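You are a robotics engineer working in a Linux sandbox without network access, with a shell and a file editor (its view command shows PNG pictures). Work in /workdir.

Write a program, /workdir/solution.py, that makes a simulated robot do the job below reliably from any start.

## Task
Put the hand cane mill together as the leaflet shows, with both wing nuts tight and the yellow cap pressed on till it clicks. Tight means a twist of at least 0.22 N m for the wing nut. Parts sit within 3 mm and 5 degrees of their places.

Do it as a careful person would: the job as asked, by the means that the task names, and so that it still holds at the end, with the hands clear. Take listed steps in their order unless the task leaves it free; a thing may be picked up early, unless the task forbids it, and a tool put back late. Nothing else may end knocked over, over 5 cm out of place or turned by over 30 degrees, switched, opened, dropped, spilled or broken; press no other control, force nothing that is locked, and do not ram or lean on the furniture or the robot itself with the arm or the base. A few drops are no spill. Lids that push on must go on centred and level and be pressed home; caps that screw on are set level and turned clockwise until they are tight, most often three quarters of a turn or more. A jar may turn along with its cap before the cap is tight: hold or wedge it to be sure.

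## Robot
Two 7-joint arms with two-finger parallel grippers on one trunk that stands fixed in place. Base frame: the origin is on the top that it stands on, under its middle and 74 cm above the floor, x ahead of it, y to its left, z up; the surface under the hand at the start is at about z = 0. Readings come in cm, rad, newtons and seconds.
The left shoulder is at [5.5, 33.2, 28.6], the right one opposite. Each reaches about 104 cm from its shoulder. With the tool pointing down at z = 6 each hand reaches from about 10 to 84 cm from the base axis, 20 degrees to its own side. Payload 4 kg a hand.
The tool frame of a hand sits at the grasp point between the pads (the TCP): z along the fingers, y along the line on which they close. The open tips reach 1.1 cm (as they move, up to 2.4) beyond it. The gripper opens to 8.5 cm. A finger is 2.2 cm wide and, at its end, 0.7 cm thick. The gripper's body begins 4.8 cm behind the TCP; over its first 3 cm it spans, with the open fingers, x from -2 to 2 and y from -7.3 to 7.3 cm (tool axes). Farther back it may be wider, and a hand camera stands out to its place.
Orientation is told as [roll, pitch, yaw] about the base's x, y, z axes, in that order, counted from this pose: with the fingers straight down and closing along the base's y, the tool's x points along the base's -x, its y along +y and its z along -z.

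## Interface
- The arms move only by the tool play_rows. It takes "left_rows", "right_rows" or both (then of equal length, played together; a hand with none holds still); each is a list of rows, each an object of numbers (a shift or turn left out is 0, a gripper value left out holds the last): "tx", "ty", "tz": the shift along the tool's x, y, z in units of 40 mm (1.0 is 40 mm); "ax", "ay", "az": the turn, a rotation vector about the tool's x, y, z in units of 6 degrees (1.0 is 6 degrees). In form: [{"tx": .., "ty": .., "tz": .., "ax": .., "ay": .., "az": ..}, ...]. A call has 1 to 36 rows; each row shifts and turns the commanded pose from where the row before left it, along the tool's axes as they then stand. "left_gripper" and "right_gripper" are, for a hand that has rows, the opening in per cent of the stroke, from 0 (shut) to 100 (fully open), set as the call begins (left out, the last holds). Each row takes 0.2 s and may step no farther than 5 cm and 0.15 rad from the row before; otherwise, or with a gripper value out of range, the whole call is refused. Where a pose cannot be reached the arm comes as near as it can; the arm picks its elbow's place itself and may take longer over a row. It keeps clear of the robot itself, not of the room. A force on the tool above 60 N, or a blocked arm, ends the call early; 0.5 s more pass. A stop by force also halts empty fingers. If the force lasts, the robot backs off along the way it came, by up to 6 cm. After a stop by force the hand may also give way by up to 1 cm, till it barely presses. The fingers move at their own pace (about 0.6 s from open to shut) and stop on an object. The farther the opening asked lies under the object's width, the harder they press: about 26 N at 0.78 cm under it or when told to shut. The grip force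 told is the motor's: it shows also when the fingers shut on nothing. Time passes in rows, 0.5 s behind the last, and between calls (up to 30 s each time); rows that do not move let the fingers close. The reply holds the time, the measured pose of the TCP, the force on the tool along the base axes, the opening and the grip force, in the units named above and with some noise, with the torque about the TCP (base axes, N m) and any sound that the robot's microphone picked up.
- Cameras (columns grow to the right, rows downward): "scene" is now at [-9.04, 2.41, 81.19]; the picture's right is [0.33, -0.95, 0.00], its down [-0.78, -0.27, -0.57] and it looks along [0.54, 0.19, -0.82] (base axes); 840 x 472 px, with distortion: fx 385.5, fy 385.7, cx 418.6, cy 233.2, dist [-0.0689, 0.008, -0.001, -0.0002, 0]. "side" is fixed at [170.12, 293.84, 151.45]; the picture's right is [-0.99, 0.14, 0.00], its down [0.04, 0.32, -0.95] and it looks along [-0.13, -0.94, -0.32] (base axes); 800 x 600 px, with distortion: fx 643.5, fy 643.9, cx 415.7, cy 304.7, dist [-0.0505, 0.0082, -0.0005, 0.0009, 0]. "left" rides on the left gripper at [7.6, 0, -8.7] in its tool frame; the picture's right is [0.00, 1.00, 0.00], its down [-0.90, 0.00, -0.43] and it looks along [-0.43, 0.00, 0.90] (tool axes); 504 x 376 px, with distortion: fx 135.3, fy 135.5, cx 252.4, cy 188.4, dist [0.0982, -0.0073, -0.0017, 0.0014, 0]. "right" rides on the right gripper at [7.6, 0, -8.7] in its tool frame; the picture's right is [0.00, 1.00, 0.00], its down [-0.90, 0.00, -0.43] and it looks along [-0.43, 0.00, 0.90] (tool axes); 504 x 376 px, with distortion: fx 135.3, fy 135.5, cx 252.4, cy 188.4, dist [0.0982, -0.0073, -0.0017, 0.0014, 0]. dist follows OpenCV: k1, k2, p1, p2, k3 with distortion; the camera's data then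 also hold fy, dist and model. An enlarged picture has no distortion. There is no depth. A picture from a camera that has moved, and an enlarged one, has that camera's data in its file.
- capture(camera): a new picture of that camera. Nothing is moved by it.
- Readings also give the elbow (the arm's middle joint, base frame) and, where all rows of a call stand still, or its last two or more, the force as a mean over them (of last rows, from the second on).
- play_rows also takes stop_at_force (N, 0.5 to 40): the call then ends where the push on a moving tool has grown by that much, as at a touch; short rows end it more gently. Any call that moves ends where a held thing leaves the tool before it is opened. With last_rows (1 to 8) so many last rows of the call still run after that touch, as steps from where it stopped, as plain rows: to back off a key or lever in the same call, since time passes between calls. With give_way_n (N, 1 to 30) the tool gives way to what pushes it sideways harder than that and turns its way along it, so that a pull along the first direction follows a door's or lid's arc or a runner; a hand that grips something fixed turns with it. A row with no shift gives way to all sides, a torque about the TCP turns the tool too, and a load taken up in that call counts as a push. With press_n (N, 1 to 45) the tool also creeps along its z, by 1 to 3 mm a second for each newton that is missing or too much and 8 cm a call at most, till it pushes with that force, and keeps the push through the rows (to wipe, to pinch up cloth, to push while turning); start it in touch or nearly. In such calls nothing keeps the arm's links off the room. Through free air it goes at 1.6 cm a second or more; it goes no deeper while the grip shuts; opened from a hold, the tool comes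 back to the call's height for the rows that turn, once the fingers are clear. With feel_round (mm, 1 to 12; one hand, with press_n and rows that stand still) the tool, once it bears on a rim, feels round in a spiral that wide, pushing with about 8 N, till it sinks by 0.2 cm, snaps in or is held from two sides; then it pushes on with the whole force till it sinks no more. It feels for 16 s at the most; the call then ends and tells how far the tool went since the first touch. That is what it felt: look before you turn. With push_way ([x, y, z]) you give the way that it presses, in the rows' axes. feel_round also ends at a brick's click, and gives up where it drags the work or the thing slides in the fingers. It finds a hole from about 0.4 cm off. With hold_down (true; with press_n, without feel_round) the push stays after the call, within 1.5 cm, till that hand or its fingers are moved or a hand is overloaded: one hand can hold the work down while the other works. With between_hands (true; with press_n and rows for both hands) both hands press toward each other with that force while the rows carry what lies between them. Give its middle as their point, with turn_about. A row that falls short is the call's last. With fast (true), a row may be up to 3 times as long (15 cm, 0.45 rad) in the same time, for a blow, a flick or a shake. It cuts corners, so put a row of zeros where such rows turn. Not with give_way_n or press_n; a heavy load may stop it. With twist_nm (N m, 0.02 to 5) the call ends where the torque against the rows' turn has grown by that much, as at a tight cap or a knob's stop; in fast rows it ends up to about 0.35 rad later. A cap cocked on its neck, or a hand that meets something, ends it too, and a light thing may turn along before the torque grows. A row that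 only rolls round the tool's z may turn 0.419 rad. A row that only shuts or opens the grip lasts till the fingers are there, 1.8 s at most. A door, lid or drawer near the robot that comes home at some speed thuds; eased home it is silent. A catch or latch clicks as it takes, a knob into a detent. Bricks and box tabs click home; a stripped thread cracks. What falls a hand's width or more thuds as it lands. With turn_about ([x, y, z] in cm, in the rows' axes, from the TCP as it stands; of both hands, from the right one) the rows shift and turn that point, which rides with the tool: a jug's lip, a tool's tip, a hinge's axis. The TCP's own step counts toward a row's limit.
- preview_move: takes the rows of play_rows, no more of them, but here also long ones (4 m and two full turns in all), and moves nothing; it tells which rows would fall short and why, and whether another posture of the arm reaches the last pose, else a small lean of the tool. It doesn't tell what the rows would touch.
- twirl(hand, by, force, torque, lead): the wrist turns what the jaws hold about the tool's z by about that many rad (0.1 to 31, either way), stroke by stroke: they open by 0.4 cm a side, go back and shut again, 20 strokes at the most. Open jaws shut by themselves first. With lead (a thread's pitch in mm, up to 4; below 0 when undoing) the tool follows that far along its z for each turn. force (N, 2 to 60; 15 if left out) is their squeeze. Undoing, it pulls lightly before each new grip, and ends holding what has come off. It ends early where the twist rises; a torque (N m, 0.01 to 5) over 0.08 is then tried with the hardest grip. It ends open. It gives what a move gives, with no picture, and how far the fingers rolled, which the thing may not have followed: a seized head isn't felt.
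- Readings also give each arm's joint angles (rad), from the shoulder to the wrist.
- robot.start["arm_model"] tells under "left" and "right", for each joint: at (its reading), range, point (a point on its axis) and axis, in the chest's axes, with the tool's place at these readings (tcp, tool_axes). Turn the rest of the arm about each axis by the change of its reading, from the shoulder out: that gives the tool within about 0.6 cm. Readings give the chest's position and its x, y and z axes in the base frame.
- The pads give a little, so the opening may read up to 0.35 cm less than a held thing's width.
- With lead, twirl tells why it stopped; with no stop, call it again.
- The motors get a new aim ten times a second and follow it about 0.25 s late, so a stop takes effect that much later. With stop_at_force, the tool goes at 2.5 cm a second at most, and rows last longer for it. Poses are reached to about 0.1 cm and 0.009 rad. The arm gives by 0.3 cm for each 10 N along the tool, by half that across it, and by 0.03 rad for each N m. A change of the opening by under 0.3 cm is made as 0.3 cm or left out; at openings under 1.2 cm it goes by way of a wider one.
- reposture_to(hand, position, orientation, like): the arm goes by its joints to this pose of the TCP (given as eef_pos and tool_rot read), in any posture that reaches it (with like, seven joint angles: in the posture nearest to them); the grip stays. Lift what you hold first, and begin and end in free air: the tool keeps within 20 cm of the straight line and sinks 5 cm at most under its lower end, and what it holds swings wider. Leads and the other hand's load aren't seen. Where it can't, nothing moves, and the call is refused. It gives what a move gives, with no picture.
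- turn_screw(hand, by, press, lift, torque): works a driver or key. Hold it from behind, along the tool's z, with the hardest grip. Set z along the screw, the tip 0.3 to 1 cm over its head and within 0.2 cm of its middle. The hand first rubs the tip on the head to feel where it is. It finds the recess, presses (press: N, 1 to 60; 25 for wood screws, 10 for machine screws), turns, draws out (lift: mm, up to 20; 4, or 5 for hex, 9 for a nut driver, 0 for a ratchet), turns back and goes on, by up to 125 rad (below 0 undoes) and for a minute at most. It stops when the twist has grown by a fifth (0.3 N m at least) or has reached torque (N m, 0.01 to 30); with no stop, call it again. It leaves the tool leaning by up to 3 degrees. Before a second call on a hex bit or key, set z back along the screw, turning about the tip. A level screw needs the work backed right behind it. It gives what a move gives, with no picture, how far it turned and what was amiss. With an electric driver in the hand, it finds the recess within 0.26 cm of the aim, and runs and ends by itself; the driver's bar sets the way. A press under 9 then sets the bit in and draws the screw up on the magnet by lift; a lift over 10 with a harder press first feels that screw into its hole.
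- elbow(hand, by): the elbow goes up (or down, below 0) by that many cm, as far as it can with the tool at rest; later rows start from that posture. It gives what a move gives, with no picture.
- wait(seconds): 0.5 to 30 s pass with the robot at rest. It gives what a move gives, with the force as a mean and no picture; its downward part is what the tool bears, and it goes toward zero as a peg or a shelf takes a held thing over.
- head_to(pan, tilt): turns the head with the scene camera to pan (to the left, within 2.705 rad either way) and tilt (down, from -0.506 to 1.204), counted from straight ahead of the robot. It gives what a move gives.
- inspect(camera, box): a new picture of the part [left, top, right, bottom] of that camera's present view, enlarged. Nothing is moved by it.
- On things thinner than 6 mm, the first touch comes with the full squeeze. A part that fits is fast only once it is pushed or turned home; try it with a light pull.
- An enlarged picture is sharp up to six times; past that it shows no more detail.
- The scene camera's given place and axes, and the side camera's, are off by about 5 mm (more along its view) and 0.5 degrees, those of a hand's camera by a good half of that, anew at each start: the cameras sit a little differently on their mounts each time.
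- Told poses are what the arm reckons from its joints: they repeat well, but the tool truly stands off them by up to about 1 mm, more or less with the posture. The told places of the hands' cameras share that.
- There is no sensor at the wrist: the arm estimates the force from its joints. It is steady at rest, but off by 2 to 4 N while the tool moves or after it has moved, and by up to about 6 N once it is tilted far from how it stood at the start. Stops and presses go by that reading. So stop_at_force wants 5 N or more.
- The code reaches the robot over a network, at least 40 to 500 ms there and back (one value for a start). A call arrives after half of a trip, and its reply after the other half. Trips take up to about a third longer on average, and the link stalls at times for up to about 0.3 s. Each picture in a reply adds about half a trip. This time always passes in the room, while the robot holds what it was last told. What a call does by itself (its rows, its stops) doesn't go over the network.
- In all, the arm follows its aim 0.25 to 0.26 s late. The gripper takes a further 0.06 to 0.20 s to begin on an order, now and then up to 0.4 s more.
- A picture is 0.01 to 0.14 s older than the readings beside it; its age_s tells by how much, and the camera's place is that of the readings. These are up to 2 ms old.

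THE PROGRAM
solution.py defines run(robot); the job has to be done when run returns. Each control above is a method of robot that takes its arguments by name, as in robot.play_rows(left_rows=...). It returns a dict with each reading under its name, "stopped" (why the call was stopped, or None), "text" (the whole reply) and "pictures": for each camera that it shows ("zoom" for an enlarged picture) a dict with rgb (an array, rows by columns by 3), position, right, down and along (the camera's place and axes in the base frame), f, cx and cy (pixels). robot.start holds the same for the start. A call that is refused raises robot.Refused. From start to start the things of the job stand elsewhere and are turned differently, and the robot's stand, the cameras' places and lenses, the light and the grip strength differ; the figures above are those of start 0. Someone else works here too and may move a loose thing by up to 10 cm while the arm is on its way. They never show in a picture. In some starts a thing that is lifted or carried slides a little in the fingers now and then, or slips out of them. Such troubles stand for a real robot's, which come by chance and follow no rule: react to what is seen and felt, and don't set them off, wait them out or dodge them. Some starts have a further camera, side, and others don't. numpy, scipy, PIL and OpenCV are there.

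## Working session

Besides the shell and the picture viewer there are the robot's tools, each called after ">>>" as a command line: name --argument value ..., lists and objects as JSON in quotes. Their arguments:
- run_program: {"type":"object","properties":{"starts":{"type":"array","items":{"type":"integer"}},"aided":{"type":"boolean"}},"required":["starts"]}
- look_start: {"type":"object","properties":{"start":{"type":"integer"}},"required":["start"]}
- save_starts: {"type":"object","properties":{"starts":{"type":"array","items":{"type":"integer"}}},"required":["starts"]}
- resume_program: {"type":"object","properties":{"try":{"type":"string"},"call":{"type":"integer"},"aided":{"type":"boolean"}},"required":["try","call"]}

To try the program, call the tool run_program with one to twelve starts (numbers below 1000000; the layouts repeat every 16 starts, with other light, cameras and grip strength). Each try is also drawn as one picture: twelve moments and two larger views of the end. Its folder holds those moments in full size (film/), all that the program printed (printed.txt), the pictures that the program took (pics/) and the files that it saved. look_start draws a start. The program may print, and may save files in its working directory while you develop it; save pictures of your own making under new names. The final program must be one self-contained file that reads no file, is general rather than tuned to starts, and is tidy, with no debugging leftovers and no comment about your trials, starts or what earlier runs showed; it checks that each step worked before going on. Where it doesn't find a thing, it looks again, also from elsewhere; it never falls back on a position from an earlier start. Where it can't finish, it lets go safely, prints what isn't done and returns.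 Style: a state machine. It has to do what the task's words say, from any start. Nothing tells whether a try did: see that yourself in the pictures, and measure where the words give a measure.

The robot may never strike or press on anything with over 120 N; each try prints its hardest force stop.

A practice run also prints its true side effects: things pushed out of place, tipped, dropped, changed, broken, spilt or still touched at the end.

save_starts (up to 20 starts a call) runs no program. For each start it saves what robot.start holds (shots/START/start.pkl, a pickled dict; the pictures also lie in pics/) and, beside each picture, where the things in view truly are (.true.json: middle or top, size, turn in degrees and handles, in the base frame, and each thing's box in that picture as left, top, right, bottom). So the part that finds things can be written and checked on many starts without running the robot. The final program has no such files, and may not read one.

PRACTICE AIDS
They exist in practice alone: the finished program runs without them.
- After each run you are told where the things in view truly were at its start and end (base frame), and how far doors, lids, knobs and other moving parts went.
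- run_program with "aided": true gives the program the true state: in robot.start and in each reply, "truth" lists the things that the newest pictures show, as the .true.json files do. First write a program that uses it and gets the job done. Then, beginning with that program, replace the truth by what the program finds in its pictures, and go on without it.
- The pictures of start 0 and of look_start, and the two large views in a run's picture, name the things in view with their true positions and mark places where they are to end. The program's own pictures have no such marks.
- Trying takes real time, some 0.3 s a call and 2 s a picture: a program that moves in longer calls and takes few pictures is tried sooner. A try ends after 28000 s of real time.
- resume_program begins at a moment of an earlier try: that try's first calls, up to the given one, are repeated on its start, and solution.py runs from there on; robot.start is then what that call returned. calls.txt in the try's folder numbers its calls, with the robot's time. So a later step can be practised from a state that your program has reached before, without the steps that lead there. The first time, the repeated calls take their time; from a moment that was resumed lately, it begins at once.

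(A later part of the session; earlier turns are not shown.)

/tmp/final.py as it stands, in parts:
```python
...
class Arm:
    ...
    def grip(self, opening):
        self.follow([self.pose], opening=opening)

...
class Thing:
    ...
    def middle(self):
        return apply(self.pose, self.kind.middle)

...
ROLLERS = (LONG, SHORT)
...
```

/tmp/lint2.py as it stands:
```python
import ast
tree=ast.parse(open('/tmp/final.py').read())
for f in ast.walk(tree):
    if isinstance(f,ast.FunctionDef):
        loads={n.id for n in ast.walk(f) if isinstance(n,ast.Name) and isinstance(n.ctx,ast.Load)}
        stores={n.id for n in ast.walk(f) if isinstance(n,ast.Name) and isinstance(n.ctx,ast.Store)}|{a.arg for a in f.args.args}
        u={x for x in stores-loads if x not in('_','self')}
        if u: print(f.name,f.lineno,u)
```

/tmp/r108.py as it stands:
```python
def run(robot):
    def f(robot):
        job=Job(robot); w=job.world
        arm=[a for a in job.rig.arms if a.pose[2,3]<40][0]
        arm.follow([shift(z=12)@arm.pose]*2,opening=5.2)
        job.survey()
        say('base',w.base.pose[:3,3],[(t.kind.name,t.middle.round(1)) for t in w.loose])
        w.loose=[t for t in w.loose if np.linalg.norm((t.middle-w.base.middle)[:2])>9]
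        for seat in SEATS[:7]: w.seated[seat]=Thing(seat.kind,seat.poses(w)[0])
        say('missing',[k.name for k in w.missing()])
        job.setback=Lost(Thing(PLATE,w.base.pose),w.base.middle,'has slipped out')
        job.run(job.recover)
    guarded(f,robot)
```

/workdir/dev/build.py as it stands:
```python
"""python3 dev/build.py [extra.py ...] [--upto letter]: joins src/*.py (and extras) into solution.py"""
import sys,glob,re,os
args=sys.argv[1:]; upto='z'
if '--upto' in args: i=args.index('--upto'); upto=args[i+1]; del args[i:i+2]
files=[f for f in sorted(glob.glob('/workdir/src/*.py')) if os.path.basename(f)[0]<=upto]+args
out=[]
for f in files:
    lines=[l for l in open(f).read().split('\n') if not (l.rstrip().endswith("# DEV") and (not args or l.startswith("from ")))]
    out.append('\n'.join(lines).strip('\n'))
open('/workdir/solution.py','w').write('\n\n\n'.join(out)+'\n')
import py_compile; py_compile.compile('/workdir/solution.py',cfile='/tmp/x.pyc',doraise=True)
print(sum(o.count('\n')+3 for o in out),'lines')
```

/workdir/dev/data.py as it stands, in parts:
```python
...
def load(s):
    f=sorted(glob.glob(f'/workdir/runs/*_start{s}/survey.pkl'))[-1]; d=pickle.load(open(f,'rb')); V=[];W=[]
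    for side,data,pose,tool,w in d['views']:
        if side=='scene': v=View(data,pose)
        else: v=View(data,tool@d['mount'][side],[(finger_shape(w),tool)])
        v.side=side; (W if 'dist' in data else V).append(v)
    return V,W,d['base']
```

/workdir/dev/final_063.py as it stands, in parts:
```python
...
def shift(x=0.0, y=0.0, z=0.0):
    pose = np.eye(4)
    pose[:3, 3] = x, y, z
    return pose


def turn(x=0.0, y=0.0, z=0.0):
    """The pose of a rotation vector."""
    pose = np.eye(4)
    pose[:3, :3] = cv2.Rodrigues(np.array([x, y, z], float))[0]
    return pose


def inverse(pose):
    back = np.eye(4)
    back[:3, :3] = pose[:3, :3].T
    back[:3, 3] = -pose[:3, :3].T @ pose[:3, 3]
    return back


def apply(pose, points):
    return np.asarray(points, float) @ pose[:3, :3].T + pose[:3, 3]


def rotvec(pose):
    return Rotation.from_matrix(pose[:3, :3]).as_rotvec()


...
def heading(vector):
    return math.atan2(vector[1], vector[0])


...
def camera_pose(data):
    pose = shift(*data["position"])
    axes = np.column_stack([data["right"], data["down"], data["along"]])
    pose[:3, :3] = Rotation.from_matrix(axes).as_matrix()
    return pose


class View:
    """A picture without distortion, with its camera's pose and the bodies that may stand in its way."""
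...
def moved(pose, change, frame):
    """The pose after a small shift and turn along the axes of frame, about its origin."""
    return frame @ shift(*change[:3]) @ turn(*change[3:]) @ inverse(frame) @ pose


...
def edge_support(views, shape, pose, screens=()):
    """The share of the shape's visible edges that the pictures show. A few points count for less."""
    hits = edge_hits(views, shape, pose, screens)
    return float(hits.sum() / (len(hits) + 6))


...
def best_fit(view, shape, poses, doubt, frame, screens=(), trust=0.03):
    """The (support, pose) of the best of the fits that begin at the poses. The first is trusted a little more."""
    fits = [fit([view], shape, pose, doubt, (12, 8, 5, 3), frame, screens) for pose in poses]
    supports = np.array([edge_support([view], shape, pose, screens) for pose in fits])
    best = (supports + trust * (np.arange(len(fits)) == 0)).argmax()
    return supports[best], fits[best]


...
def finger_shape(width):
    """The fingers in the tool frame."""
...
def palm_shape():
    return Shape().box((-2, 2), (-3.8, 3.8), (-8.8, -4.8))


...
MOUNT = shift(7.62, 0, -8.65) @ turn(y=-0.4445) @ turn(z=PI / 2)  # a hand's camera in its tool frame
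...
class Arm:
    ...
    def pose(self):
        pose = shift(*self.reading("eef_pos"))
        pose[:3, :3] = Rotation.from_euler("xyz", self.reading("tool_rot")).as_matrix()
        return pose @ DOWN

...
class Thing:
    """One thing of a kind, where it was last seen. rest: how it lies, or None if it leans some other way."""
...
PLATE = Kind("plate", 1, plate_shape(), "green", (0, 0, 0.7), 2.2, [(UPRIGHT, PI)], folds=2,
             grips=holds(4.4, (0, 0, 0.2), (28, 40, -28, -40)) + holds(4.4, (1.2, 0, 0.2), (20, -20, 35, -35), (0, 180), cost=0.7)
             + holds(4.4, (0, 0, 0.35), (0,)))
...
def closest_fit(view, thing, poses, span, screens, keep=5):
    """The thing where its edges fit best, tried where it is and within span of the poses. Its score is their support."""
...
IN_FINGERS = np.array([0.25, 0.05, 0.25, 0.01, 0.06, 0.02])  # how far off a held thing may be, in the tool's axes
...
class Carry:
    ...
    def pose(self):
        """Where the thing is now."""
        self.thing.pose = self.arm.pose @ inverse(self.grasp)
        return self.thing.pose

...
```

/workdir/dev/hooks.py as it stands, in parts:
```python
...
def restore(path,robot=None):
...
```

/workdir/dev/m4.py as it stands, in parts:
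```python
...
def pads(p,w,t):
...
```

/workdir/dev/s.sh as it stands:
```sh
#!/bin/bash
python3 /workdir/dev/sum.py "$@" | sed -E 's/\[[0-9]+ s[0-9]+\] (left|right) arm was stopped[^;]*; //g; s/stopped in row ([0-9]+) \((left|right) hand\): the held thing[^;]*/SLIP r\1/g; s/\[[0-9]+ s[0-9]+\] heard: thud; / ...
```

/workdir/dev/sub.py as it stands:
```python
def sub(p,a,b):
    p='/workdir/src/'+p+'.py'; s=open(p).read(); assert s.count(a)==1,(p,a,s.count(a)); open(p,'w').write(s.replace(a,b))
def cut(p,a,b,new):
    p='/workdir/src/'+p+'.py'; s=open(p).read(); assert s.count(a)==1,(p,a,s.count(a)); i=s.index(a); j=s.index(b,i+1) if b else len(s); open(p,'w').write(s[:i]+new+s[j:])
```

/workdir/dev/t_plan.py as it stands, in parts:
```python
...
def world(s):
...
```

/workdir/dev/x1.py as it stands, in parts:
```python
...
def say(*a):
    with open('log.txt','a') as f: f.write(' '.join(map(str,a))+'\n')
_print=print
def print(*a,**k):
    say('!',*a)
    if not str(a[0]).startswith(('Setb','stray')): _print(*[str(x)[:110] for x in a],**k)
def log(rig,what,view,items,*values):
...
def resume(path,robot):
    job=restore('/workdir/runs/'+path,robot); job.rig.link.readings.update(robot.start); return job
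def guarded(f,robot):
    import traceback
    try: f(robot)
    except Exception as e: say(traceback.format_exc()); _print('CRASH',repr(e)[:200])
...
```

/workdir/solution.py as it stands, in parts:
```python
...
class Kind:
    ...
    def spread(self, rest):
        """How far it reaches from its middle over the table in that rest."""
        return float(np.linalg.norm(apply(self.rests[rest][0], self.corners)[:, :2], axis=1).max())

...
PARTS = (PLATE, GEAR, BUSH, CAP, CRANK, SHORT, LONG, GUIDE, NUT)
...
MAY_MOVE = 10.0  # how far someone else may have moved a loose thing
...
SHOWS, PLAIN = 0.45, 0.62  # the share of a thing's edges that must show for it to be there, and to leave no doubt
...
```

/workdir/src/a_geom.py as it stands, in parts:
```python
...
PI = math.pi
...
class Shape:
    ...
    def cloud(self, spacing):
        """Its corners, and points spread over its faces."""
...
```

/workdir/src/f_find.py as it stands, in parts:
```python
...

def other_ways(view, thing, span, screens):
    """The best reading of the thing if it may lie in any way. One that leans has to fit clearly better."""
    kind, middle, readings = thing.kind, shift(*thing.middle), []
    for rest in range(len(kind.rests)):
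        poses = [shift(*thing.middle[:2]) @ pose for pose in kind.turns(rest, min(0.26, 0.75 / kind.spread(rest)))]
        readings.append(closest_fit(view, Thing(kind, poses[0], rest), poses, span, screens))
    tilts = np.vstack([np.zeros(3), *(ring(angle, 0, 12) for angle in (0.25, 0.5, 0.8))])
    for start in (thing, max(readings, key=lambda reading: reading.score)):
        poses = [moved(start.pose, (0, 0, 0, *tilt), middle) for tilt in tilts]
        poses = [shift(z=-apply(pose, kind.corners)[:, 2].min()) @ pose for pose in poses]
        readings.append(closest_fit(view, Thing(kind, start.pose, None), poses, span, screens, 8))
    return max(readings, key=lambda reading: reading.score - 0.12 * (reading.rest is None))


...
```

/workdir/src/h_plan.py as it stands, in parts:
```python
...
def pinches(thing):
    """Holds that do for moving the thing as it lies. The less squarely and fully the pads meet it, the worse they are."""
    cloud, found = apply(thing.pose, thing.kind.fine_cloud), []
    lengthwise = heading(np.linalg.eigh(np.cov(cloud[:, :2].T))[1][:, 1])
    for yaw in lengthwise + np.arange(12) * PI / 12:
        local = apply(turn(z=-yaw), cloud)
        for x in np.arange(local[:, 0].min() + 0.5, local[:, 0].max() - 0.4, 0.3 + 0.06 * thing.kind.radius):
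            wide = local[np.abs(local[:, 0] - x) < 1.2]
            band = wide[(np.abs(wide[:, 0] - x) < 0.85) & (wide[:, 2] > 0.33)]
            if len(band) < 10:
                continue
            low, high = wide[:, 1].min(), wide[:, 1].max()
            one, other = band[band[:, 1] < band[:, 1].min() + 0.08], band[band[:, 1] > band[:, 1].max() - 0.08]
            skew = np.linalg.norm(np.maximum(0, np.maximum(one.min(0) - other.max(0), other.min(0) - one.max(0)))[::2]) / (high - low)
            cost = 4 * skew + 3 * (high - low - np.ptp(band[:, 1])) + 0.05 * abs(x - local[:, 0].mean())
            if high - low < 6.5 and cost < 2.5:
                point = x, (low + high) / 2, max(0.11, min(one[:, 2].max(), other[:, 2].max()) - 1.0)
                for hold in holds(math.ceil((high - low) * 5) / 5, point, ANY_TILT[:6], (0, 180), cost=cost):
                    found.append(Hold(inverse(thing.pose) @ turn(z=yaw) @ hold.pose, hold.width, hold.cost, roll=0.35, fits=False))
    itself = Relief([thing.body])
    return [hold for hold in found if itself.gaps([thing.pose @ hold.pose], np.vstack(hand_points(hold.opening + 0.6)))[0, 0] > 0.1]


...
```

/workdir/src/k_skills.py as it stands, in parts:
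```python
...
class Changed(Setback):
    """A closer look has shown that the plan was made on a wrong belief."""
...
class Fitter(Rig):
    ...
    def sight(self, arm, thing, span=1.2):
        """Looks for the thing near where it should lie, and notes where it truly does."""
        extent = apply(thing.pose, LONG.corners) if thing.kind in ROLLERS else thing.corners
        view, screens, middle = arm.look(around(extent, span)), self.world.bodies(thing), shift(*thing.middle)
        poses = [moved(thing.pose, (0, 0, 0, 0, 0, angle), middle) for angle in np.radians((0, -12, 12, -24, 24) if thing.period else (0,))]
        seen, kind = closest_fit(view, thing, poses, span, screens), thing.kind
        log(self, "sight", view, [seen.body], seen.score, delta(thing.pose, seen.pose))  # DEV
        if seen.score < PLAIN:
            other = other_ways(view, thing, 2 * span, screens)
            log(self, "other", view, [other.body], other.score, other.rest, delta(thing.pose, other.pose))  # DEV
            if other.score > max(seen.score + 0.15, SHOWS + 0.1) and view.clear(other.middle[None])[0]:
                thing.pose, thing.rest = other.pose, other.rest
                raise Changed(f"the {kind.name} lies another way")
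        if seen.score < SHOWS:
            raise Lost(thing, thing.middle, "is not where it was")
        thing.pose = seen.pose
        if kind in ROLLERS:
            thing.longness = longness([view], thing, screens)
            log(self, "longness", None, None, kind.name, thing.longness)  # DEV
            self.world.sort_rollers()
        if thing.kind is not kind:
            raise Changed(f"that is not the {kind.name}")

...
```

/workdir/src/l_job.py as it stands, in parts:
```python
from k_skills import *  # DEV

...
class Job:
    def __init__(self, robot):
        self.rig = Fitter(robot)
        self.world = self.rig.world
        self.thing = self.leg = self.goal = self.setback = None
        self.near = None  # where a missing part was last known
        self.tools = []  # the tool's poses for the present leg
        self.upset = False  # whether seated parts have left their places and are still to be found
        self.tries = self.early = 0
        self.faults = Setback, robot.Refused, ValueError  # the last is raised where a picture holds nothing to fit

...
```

View /tmp/m.jpg

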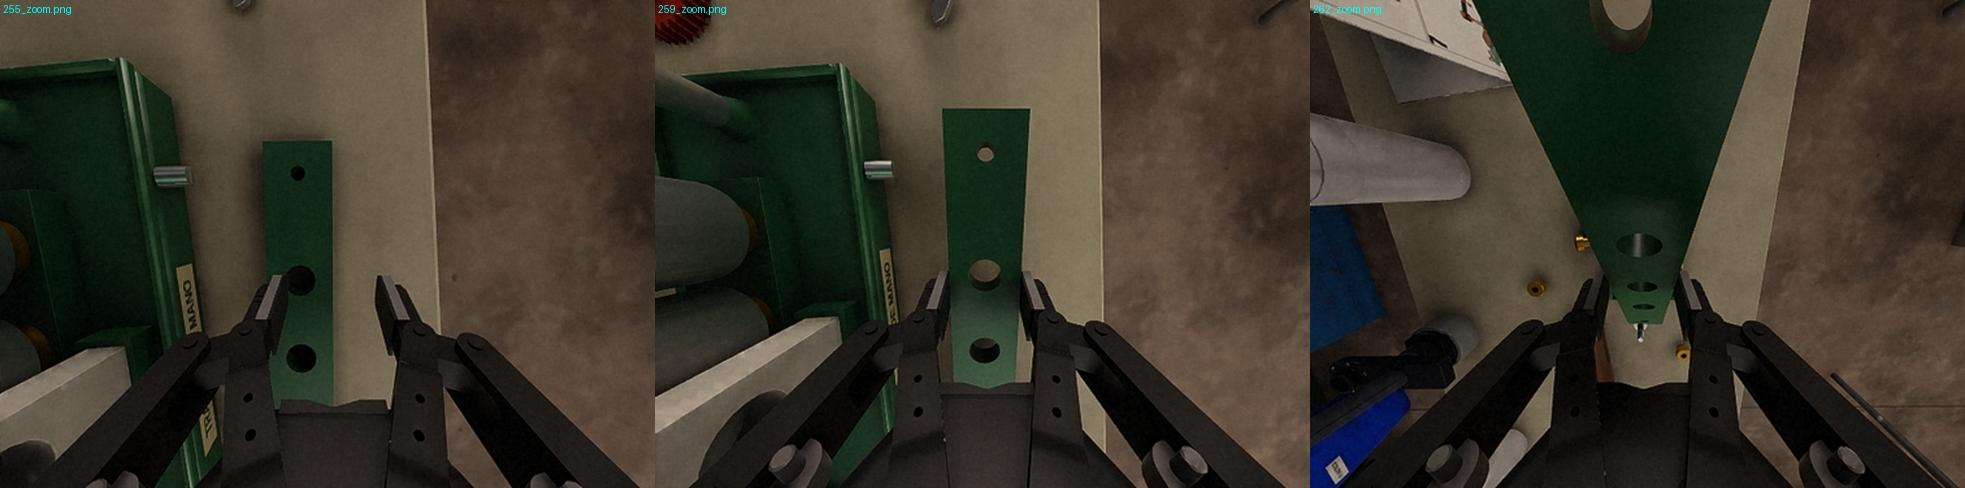

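```bash
cd /workdir; cat > /tmp/t108b.py <<'EOF'
import json,time
exec(open('/workdir/dev/final_063.py').read())
np.set_printoptions(precision=2,suppress=True)
def V(n,w):
    d=json.load(open(f'/workdir/runs/064_start108/pics/{n}_zoom.json')); d['rgb']=cv2.imread(f'/workdir/runs/064_start108/pics/{n}_zoom.png')[...,::-1].copy()
    tool=camera_pose(d)@inverse(MOUNT)
    return View(d,camera_pose(d),[(finger_shape(w),tool),(palm_shape(),tool)]),tool
old=shift(57.2,27.5)@turn(z=np.radians(85))
v,tool=V(255,5.2)
th=Thing(PLATE,old); mid=shift(*th.middle)
poses=[moved(old,(0,0,0,0,0,a),mid) for a in np.radians((0,-12,12,-24,24))]
s=closest_fit(v,th,poses,1.2,()); print('as run',s.score,s.pose[:3,3],np.degrees(heading(s.pose[:3,0])))
s2=closest_fit(v,th,poses,6,()); print('wide',s2.score,s2.pose[:3,3],np.degrees(heading(s2.pose[:3,0])))
for dx in np.arange(-10,10.1,1): 
    p=s2.pose@shift(x=dx); print(dx,round(edge_support([v],PLATE.shape,p),2),end='; ')
print()
v2,tool2=V(259,4.4); pads=tool2@shift(z=1.2)
r=[best_fit(v2,PLATE.shape,[shift(z=3)@s2.pose@shift(x=dx)@turn(y=a)],2*IN_FINGERS,pads) for dx in (-1,0,1) for a in (-.2,-.1,0,.1,.2)]
sup,p=max(r,key=lambda x:x[0]); print('lifted',sup,'pads in plate',apply(inverse(p),pads[:3,3]),'pitch',p[2,0])
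v3,tool3=V(262,4.4); pads3=tool3@shift(z=1.2); p3=tool3@inverse(tool2)@p
r=[best_fit(v3,PLATE.shape,[moved(p3,(0,0,0,0,a,0),pads3)],2*IN_FINGERS,pads3) for a in np.linspace(-1.3,1.3,53)]
sup,q=max(r,key=lambda x:x[0]); print('over mill',sup,'pads in plate',apply(inverse(q),pads3[:3,3]),'turned',rotvec(inverse(p3)@q),'pitch',q[2,0], 'before',p3[2,0])
EOF
python3 /tmp/t108b.py
```

```text
as run 0.25262041476603825 [56.24 26.63  0.  ] 73.16212228162024
wide 0.7907836439458917 [54.61 21.29  0.  ] 85.17446828186874
-10.0 0.51; -9.0 0.43; -8.0 0.46; -7.0 0.43; -6.0 0.45; -5.0 0.54; -4.0 0.51; -3.0 0.56; -2.0 0.57; -1.0 0.51; 0.0 0.78; 1.0 0.5; 2.0 0.48; 3.0 0.44; 4.0 0.37; 5.0 0.37; 6.0 0.37; 7.0 0.31; 8.0 0.37; 9.0 0.36; 10.0 0.36; 
lifted 0.9254576780084186 pads in plate [4.73 0.11 1.76] pitch 0.1547118591965739
over mill 0.6493823841628958 pads in plate [4.97 0.11 1.98] turned [ 0.01 -0.82  0.06] pitch 0.7199307526614077 before -0.013048486427875703
```

```bash
cd /workdir; python3 - <<'EOF'
exec(open('/workdir/dev/sub.py').read())
sub('f_find','''def other_ways(view, thing, span, screens):''','''def slid_along(view, thing, reach, screens):
    """The best reading of a long thing within reach along its own length, where its long edges fit alike."""
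    along = lengthwise(thing.corners)
    return closest_fit(view, thing, [shift(*along * way) @ thing.pose for way in np.arange(-reach, reach + 1, 2.0)], 1.2, screens)


def other_ways(view, thing, span, screens):''')
sub('h_plan','''    lengthwise = heading(np.linalg.eigh(np.cov(cloud[:, :2].T))[1][:, 1])
    for yaw in lengthwise + np.arange(12) * PI / 12:''','''    for yaw in heading(lengthwise(cloud)) + np.arange(12) * PI / 12:''')
EOF
grep -n "^def " src/a_geom.py; sed -n '/^def heading/,/^def [a-g,i-z]/p' src/a_geom.py
```

```text
23:def shift(x=0.0, y=0.0, z=0.0):
29:def turn(x=0.0, y=0.0, z=0.0):
36:def inverse(pose):
43:def apply(pose, points):
47:def rotvec(pose):
51:def unit(vectors):
56:def wrap(angle, period=2 * PI):
60:def heading(vector):
64:def ring(radius, z, sides=24, phase=0.0, x=0.0, y=0.0):
160:def around(points, reach):
def heading(vector):
    return math.atan2(vector[1], vector[0])


def ring(radius, z, sides=24, phase=0.0, x=0.0, y=0.0):
```

```bash
cd /workdir; python3 - <<'EOF'
exec(open('/workdir/dev/sub.py').read())
sub('a_geom','''def ring(radius, z,''','''def lengthwise(points):
    """The level direction in which the points spread the most."""
    return np.linalg.eigh(np.cov(points[:, :2].T))[1][:, 1]


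def ring(radius, z,''')
EOF
python3 dev/build.py dev/hooks.py dev/x1.py
cat > dev/t_slid.py <<'EOF'
# the lengthwise scan on logged sightings: does it stay put, and does it find a thing that was believed elsewhere
import glob,re,sys,collections
exec(open('/workdir/solution.py').read())
K={id(k.shape):k for k in PARTS}; S=collections.defaultdict(list); rng=np.random.default_rng(0)
for f in sorted(glob.glob('/workdir/runs/05[0-7]*/*_sight.pkl')):
    try: view,items=restore(f)
    except Exception: continue
    shape,pose=items[0]; kind=K.get(id(shape))
    if kind is None: continue
    rest=min(range(len(kind.rests)),key=lambda r:np.abs(kind.rests[r][0][2,:3]-pose[2,:3]).max())
    if kind.spread(rest)<4: continue
    th=Thing(kind,pose,rest); s0=edge_support([view],shape,pose)
    if s0<SHOWS: continue
    t=time.time(); a=slid_along(view,th,MAY_MOVE,()); t=time.time()-t
    moved_=np.linalg.norm(a.middle-th.middle)
    out=[]
    for d in (-7,-3,3,7):
        w=Thing(kind,shift(*lengthwise(th.corners)*d)@pose,rest)
        b=closest_fit(view,w,[w.pose],1.2,()); c=slid_along(view,b,MAY_MOVE,())
        out.append((b.score*(np.linalg.norm(b.middle-th.middle)>1),np.linalg.norm(c.middle-th.middle)))
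    out=np.array(out); S[kind.name,rest].append([s0,moved_,t,out[:,0].max(),(out[:,0]>SHOWS).mean(),((out[:,1]>0.5)&(out[:,0]>SHOWS)).mean()])
    if moved_>0.3: _print('MOVED',f,kind.name,s0,a.score,moved_)
for k,v in S.items():
    v=np.array(v); _print(k,len(v),'true min/med %.2f %.2f'%(v[:,0].min(),np.median(v[:,0])),'max move %.2f'%v[:,1].max(),'t %.2f'%v[:,2].mean(),'wrong max %.2f'%v[:,3].max(),'fooled before %.2f after %.2f'%(v[:,4].mean(),v[:,5].mean()))
EOF
cd /tmp; time python3 /workdir/dev/t_slid.py
```

```text
2247 lines
('short roller', 1) 41 true min/med 0.56 0.74 max move 0.02 t 0.09 wrong max 0.53 fooled before 0.13 after 0.00
('plate', 0) 61 true min/med 0.75 0.95 max move 0.09 t 0.07 wrong max 0.85 fooled before 0.91 after 0.00
('crank', 0) 48 true min/med 0.67 0.89 max move 0.03 t 0.10 wrong max 0.59 fooled before 0.05 after 0.00
('long roller', 1) 3 true min/med 0.68 0.70 max move 0.01 t 0.09 wrong max 0.45 fooled before 0.00 after 0.00
('crank', 2) 2 true min/med 0.56 0.70 max move 0.00 t 0.13 wrong max 0.63 fooled before 0.38 after 0.00
('crank', 1) 2 true min/med 0.59 0.70 max move 0.00 t 0.13 wrong max 0.65 fooled before 0.25 after 0.00
real	1m22.085s
user	1m17.878s
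sys	0m1.179s
```

```bash
cd /workdir; python3 - <<'EOF'
exec(open('/workdir/dev/sub.py').read())
sub('k_skills','''        log(self, "sight", view, [seen.body]''','''        if thing.rest is not None and kind.spread(thing.rest) > 4.0:
            seen = slid_along(view, seen, MAY_MOVE, screens)
        log(self, "sight", view, [seen.body]''')
sub('k_skills','''        thing.pose = seen.pose
        if kind in ROLLERS:''','''        thing.pose = seen.pose
        if np.linalg.norm(seen.middle - middle[:3, 3]) > 2 * span:
            raise Changed(f"the {kind.name} has moved")
        if kind in ROLLERS:''')
s=open('/tmp/r108.py').read().replace("job=Job(robot);","robot.start['pictures']={s:robot.capture(camera=s)['pictures'][s] for s in ('left','right')}\n        robot.start.setdefault('arm_model',pickle.load(open('/workdir/shots/12/start.pkl','rb'))['arm_model'])\n        job=Job(robot);")
open('/tmp/r108.py','w').write(s)
EOF
ls shots | tr '\n' ' '; sed -n '/    def sight/,/    def approach/p' src/k_skills.py; python3 dev/build.py dev/hooks.py dev/x1.py /tmp/r108.py
```

```text
0 1 10 11 12 13 14 15 2 3 4 5 6 7 8 9     def sight(self, arm, thing, span=1.2):
        """Looks for the thing near where it should lie, and notes where it truly does."""
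        extent = apply(thing.pose, LONG.corners) if thing.kind in ROLLERS else thing.corners
        view, screens, middle = arm.look(around(extent, span)), self.world.bodies(thing), shift(*thing.middle)
        poses = [moved(thing.pose, (0, 0, 0, 0, 0, angle), middle) for angle in np.radians((0, -12, 12, -24, 24) if thing.period else (0,))]
        seen, kind = closest_fit(view, thing, poses, span, screens), thing.kind
        if thing.rest is not None and kind.spread(thing.rest) > 4.0:
            seen = slid_along(view, seen, MAY_MOVE, screens)
        log(self, "sight", view, [seen.body], seen.score, delta(thing.pose, seen.pose))  # DEV
        if seen.score < PLAIN:
            other = other_ways(view, thing, 2 * span, screens)
            log(self, "other", view, [other.body], other.score, other.rest, delta(thing.pose, other.pose))  # DEV
            if other.score > max(seen.score + 0.15, SHOWS + 0.1) and view.clear(other.middle[None])[0]:
                thing.pose, thing.rest = other.pose, other.rest
                raise Changed(f"the {kind.name} lies another way")
        if seen.score < SHOWS:
            raise Lost(thing, thing.middle, "is not where it was")
        thing.pose = seen.pose
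        if np.linalg.norm(seen.middle - middle[:3, 3]) > 2 * span:
            raise Changed(f"the {kind.name} has moved")
        if kind in ROLLERS:
            thing.longness = longness([view], thing, screens)
            log(self, "longness", None, None, kind.name, thing.longness)  # DEV
            self.world.sort_rollers()
        if thing.kind is not kind:
            raise Changed(f"that is not the {kind.name}")

    def approach(self, thing, leg):
2268 lines
```

>>> resume_program --try "064_start108" --call 228

```text
start 108: the program ran to its end; ended at 1026 s after 179 calls; force stops 0; side effects: none; picture: runs/066_start108/film.png
truly, at the start (base frame, cm): flanged bush middle [29.4, 20.6, 1.3], turned -41.0 degrees; flanged bush middle [20.0, 11.6, 1.3], turned -86.0 degrees; flanged bush middle [54.7, -13.3, 1.3], turned -122.0 degrees; flanged bush middle [59.0, 7.0, 1.3], turned -105.0 degrees; flanged bush middle [49.2, -4.0, 1.3], turned 31.0 degrees; flanged bush middle [33.4, -27.9, 1.3], turned 58.0 degrees; short-shaft roller middle [26.7, 12.9, 2.6], turned 176.0 degrees; gear middle [29.8, 31.2, 1.2], turned -32.0 degrees; long-shaft roller middle [47.5, 4.2, 9.4], turned 77.0 degrees; gear middle [33.3, 47.8, 1.2], turned 96.0 degrees; short-shaft roller middle [41.5, -9.2, 7.7], turned 120.0 degrees; gear middle [26.7, 67.0, 1.2], turned -91.0 degrees; bearing plate middle [57.2, 27.5, 0.7], turned 85.0 degrees; crank middle [55.5, 68.4, 3.9], turned -68.0 degrees; cane guide middle [41.5, 47.8, 4.5], turned -69.0 degrees; wing nut middle [41.9, 79.2, 0.7], turned 179.0 degrees
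truly, at the end (base frame, cm): flanged bush middle [29.4, 20.6, 1.3], turned -41.0 degrees; flanged bush middle [20.0, 11.6, 1.3], turned -86.0 degrees; flanged bush middle [49.2, -4.0, 1.3], turned 31.0 degrees; short-shaft roller middle [39.4, 31.7, 11.7], turned -144.0 degrees; gear middle [29.8, 31.2, 1.2], turned -32.0 degrees; long-shaft roller middle [39.2, 26.6, 13.3], turned 150.0 degrees; gear middle [33.3, 47.8, 1.2], turned 96.0 degrees; short-shaft roller middle [39.4, 20.9, 11.7], turned -149.0 degrees; gear middle [26.7, 67.0, 1.2], turned -91.0 degrees; bearing plate middle [38.8, 27.4, 16.3], turned 91.0 degrees; crank middle [55.5, 68.4, 3.9], turned -68.0 degrees; cane guide middle [44.5, 22.3, 7.7], turned -90.0 degrees; wing nut middle [41.9, 79.2, 0.7], turned 179.0 degrees; wing nut middle [52.7, 46.8, 0.7], turned -60.0 degrees; shaft cap middle [34.6, 64.2, 1.1], turned 52.0 degrees; cane mill leaflet middle [8.2, 65.5, 13.3], turned 98.0 degrees
Parts have left their places on the mill and are not to be found.
Not fitted: bush, bush, bush, cane guide, long roller, short roller, short roller, plate, bush, bush, bush, wi
```

```bash
cd /workdir; python3 dev/build.py dev/hooks.py dev/x1.py
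```

```text
2251 lines
```

>>> run_program --starts '[108]'

```text
start 108: the program ran to its end; ended at 1786 s after 692 calls; force stops 0; side effects: none; picture: runs/067_start108/film.png
truly, at the start (base frame, cm): flanged bush middle [29.4, 20.6, 1.3], turned -41.0 degrees; flanged bush middle [20.0, 11.6, 1.3], turned -86.0 degrees; flanged bush middle [54.7, -13.3, 1.3], turned -122.0 degrees; flanged bush middle [59.0, 7.0, 1.3], turned -105.0 degrees; flanged bush middle [49.2, -4.0, 1.3], turned 31.0 degrees; flanged bush middle [33.4, -27.9, 1.3], turned 58.0 degrees; short-shaft roller middle [26.7, 12.9, 2.6], turned 176.0 degrees; gear middle [29.8, 31.2, 1.2], turned -32.0 degrees; long-shaft roller middle [47.5, 4.2, 9.4], turned 77.0 degrees; gear middle [33.3, 47.8, 1.2], turned 96.0 degrees; short-shaft roller middle [41.5, -9.2, 7.7], turned 120.0 degrees; gear middle [26.7, 67.0, 1.2], turned -91.0 degrees; bearing plate middle [57.2, 27.5, 0.7], turned 85.0 degrees; crank middle [55.5, 68.4, 3.9], turned -68.0 degrees; cane guide middle [41.5, 47.8, 4.5], turned -69.0 degrees; wing nut middle [41.9, 79.2, 0.7], turned 179.0 degrees
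truly, at the end (base frame, cm): flanged bush middle [40.0, 30.5, 15.6], turned 9.0 degrees; flanged bush middle [40.0, 19.5, 15.6], turned 169.0 degrees; flanged bush middle [40.0, 19.5, 4.6], turned -150.0 degrees; flanged bush middle [40.0, 24.9, 4.6], turned -125.0 degrees; flanged bush middle [40.0, 25.0, 15.6], turned 68.0 degrees; flanged bush middle [40.0, 30.5, 4.6], turned -76.0 degrees; short-shaft roller middle [40.0, 30.5, 11.5], turned -117.0 degrees; gear middle [40.0, 30.5, 18.0], turned -6.0 degrees; long-shaft roller middle [40.0, 24.9, 13.2], turned -149.0 degrees; gear middle [39.9, 24.9, 18.0], turned -21.0 degrees; short-shaft roller middle [40.0, 19.5, 11.5], turned -105.0 degrees; gear middle [40.0, 19.5, 18.0], turned -173.0 degrees; bearing plate middle [40.0, 25.1, 14.9], turned -90.0 degrees; crank middle [39.9, 30.6, 22.9], turned 91.0 degrees; cane guide middle [44.5, 22.3, 7.7], turned -89.0 degrees; wing nut middle [40.0, 37.5, 16.8], turned -84.0 degrees
The mill is put together.
```

```bash
cd /workdir; dev/s.sh 067; grep -n -A14 "CHOOSE 7 plate" runs/067_start108/log.txt | cut -c1-170 | head -50
```

```text
067_start108 calls 690 t1726.70: [119 s3] feel>-.26; [218 s7] SLIP r4; [218 s7] plate does not lift freely; [224 s7] plate is not where it was; [249 s7] feel>-.06; [357 s11] SLIP r12; [491 s12] wing nut is not where it was; [690 s17] The mill is put together.
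97:212 CHOOSE 7 plate 2.94 ('plate', '[57.2 27.5 .70]', 'left', False, 20, 0, None) 560.30
98-215 sight 0.96 [-.02 .01 .00 -.00 .00 -.15]
99-216 down [-.00 .00 .03 -.04 -.37 -.53]
100-218 * 573.8 stopped in row 4 (left hand): the held thing left the tool; the commanded pose is now the measured one
101-! Setback: the plate does not lift freely
102-218 ASIDE True [.00 -.02 -.00 -.19 .21 -.46] [54.8 5.6 .00] 0
103-221 lower 0.14
104-224 sight 0.24 [1.3 11.0 .00 -.00 -.00 -18.5]
105-224 other 0.30 0 [1.1 2.5 .00 -.00 .00 -7.4]
106-! Setback: the plate is not where it was
107-227 seek 0.00 [54.9 5.6 .00] []
108:227 CHOOSE 7 plate 2.94 ('plate', '[57.5 27.5 .70]', 'left', False, 20, 0, None) 594.80
109-230 sight 0.97 [.03 .04 .00 .00 -.00 .12]
110-231 down [-.04 .07 .01 .35 .44 -.29]
111-234 check 0.91 [-.01 .04 .08 -.06 .15 -.08] 4.39 -6.20
112-237 check 0.88 [.01 -.01 -.00 .10 -.11 .15] 4.39 -3.60
113-237 aim 0.77 [.11 .16 -.00 .00 -.00 -.32]
114-241 line 3 [-.07 .04 -.01 .14 -.22 .28]
115-242 lower 3.81
116-243 check 0.84 [.00 .02 .01 -.10 -.01 -.05] 4.39 -3.30
117-243 aim 0.70 [.07 .16 -.01 .00 -.00 -.67]
118-247 line 3 [.01 .03 -.03 -.37 .14 .02]
119-248 lower 1.90
120-249 feel it sank and bears again, or is held from two  [-.06 .01 -.06 1.0 -.71 -.19]
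121-250 check 0.78 [-.00 -.00 .01 .22 -.93 -.31] 4.39 -2.30
122-251 lower -0.08
```

```bash
cd /workdir; python3 - <<'EOF'
exec(open('/workdir/dev/sub.py').read())
sub('l_job','''        self.tools = []
        if carry and carry.empty:''','''        self.tools = []
        if carry:
            carry.arm.grip(0)  # lets the fingers shut, if the part has only just left them
        if carry and carry.empty:''')
EOF
cat > /tmp/r108b.py <<'EOF'
def run(robot):
    def f(robot):
        job=resume('067_start108/job212.pkl',robot); job.upset=False
        for a in job.rig.arms: a.parked=a.pose[2,3]>44; say(a.side,a.pose[:3,3])
        n=[0]; s=save_job
        def limit(j):
            s(j)
            if len(j.world.seated)>8: raise StopIteration('limit')
        globals()['save_job']=limit
        job.run(job.choose)
    guarded(f,robot)
EOF
python3 dev/build.py dev/hooks.py dev/x1.py /tmp/r108b.py
```

```text
2266 lines
```

>>> resume_program --try "064_start108" --call 218

```text
start 108: the program ran to its end; ended at 676 s after 52 calls; force stops 0; side effects: none; picture: runs/068_start108/film.png
truly, at the start (base frame, cm): flanged bush middle [29.4, 20.6, 1.3], turned -41.0 degrees; flanged bush middle [20.0, 11.6, 1.3], turned -86.0 degrees; flanged bush middle [54.7, -13.3, 1.3], turned -122.0 degrees; flanged bush middle [59.0, 7.0, 1.3], turned -105.0 degrees; flanged bush middle [49.2, -4.0, 1.3], turned 31.0 degrees; flanged bush middle [33.4, -27.9, 1.3], turned 58.0 degrees; short-shaft roller middle [26.7, 12.9, 2.6], turned 176.0 degrees; gear middle [29.8, 31.2, 1.2], turned -32.0 degrees; long-shaft roller middle [47.5, 4.2, 9.4], turned 77.0 degrees; gear middle [33.3, 47.8, 1.2], turned 96.0 degrees; short-shaft roller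 middle [41.5, -9.2, 7.7], turned 120.0 degrees; gear middle [26.7, 67.0, 1.2], turned -91.0 degrees; bearing plate middle [57.2, 27.5, 0.7], turned 85.0 degrees; crank middle [55.5, 68.4, 3.9], turned -68.0 degrees; cane guide middle [41.5, 47.8, 4.5], turned -69.0 degrees; wing nut middle [41.9, 79.2, 0.7], turned 179.0 degrees
truly, at the end (base frame, cm): flanged bush middle [29.4, 20.6, 1.3], turned -41.0 degrees; flanged bush middle [20.0, 11.6, 1.3], turned -86.0 degrees; flanged bush middle [40.0, 25.0, 4.6], turned -83.0 degrees; flanged bush middle [40.0, 30.5, 4.6], turned -105.0 degrees; flanged bush middle [40.0, 24.9, 15.6], turned 68.0 degrees; short-shaft roller middle [40.0, 30.5, 11.5], turned -143.0 degrees; gear middle [29.8, 31.2, 1.2], turned -32.0 degrees; long-shaft roller middle [40.1, 25.0, 13.2], turned 153.0 degrees; gear middle [33.3, 47.8, 1.2], turned 96.0 degrees; short-shaft roller middle [40.0, 19.5, 11.5], turned -151.0 degrees; gear middle [26.7, 67.0, 1.2], turned -91.0 degrees; bearing plate middle [39.9, 24.9, 14.9], turned 90.0 degrees; crank middle [55.5, 68.4, 3.9], turned -68.0 degrees; cane guide middle [44.5, 22.3, 7.7], turned -90.0 degrees; wing nut middle [41.9, 79.2, 0.7], turned 179.0 degrees; wing nut middle [52.7, 46.8, 0.7], turned -60.0 degrees
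CRASH StopIteration('limit')
```

```bash
cd /workdir; head -30 runs/068_start108/log.txt | cut -c1-170
```

```text
left [57.03 25.98  5.12]
right [ 26.91 -54.53  45.96]
212 CHOOSE 7 plate 2.94 ('plate', '[57.2 27.5 .70]', 'left', False, 20, 0, None) 562.10
215 sight 0.95 [-2.7 -6.1 .00 .00 -.00 .70]
! Setback: the plate has moved
218 review cane guide 180 0.82
218 review long roller 349 0.86
218 review short roller 202 0.91
218 review short roller 331 0.88
218 CHOOSE 7 plate 3.24 ('plate', '[54.5 21.4 .70]', 'left', False, 20, 0, None) 575.70
221 sight 0.97 [-.01 -.03 .00 -.00 .00 -.00]
222 down [-.04 .01 -.01 .29 -.02 -.04]
225 check 0.94 [-.03 -.05 .08 .03 .14 .07] 4.39 -6.50
228 check 0.90 [.01 -.01 -.01 -.09 -.16 .02] 4.39 -5.80
228 aim 0.84 [.15 .16 -.00 .00 -.00 -.27]
230 line 2 [.03 -.03 .01 -.31 -.40 .06]
231 lower 3.91
232 check 0.84 [.01 .02 .02 -.14 -.05 -.11] 4.39 -3.20
232 aim 0.72 [.07 .01 .02 .00 .00 -.23]
236 line 3 [-.04 -.02 .02 -.36 -.38 .34]
237 lower 0.58
238 feel it sank and bears again, or is held from two  [-.15 -.02 -.14 -2.3 -.29 .38]
239 check 0.83 [-.01 -.01 -.04 .12 2.0 -.01] 4.39 -2.80
240 lower -0.08
243 sits 0.86 [-.13 -.03 -.05 -.45 -.38 .04]
243 CHOOSE 8 bush 1.57 ('bush', '[49.2 -3.9 1.5]', 'left', False, 40, 0, None) 623.20
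246 sight 0.88 [.10 .09 .00 .00 -.00 -.00]
247 down [-.05 -.01 .01 -.53 -.23 -.09]
250 check 0.86 [-.02 -.10 -.06 .53 -2.2 -.10] 2.95 -4.20
253 check 0.93 [-.00 -.00 .01 .25 -.16 .46] 2.95 -0.20
```

```bash
cd /workdir; python3 dev/build.py; cp solution.py /tmp/final.py; python3 /tmp/lint2.py; python3 /tmp/lint.py | grep -v "unused local"; grep -n "DEV\|log(\|say(\|snapshot\|open(\|pickle\|truth" solution.py; awk 'length>140' solution.py | wc -l; cp solution.py dev/final_069.py
```

```text
2155 lines
undefined set()
unused globals {'run'}
unread attrs set()
triple blanks []
904:    logs = np.log(cv2.GaussianBlur(view.smooth, (0, 0), 1.0) + 4)
0
```

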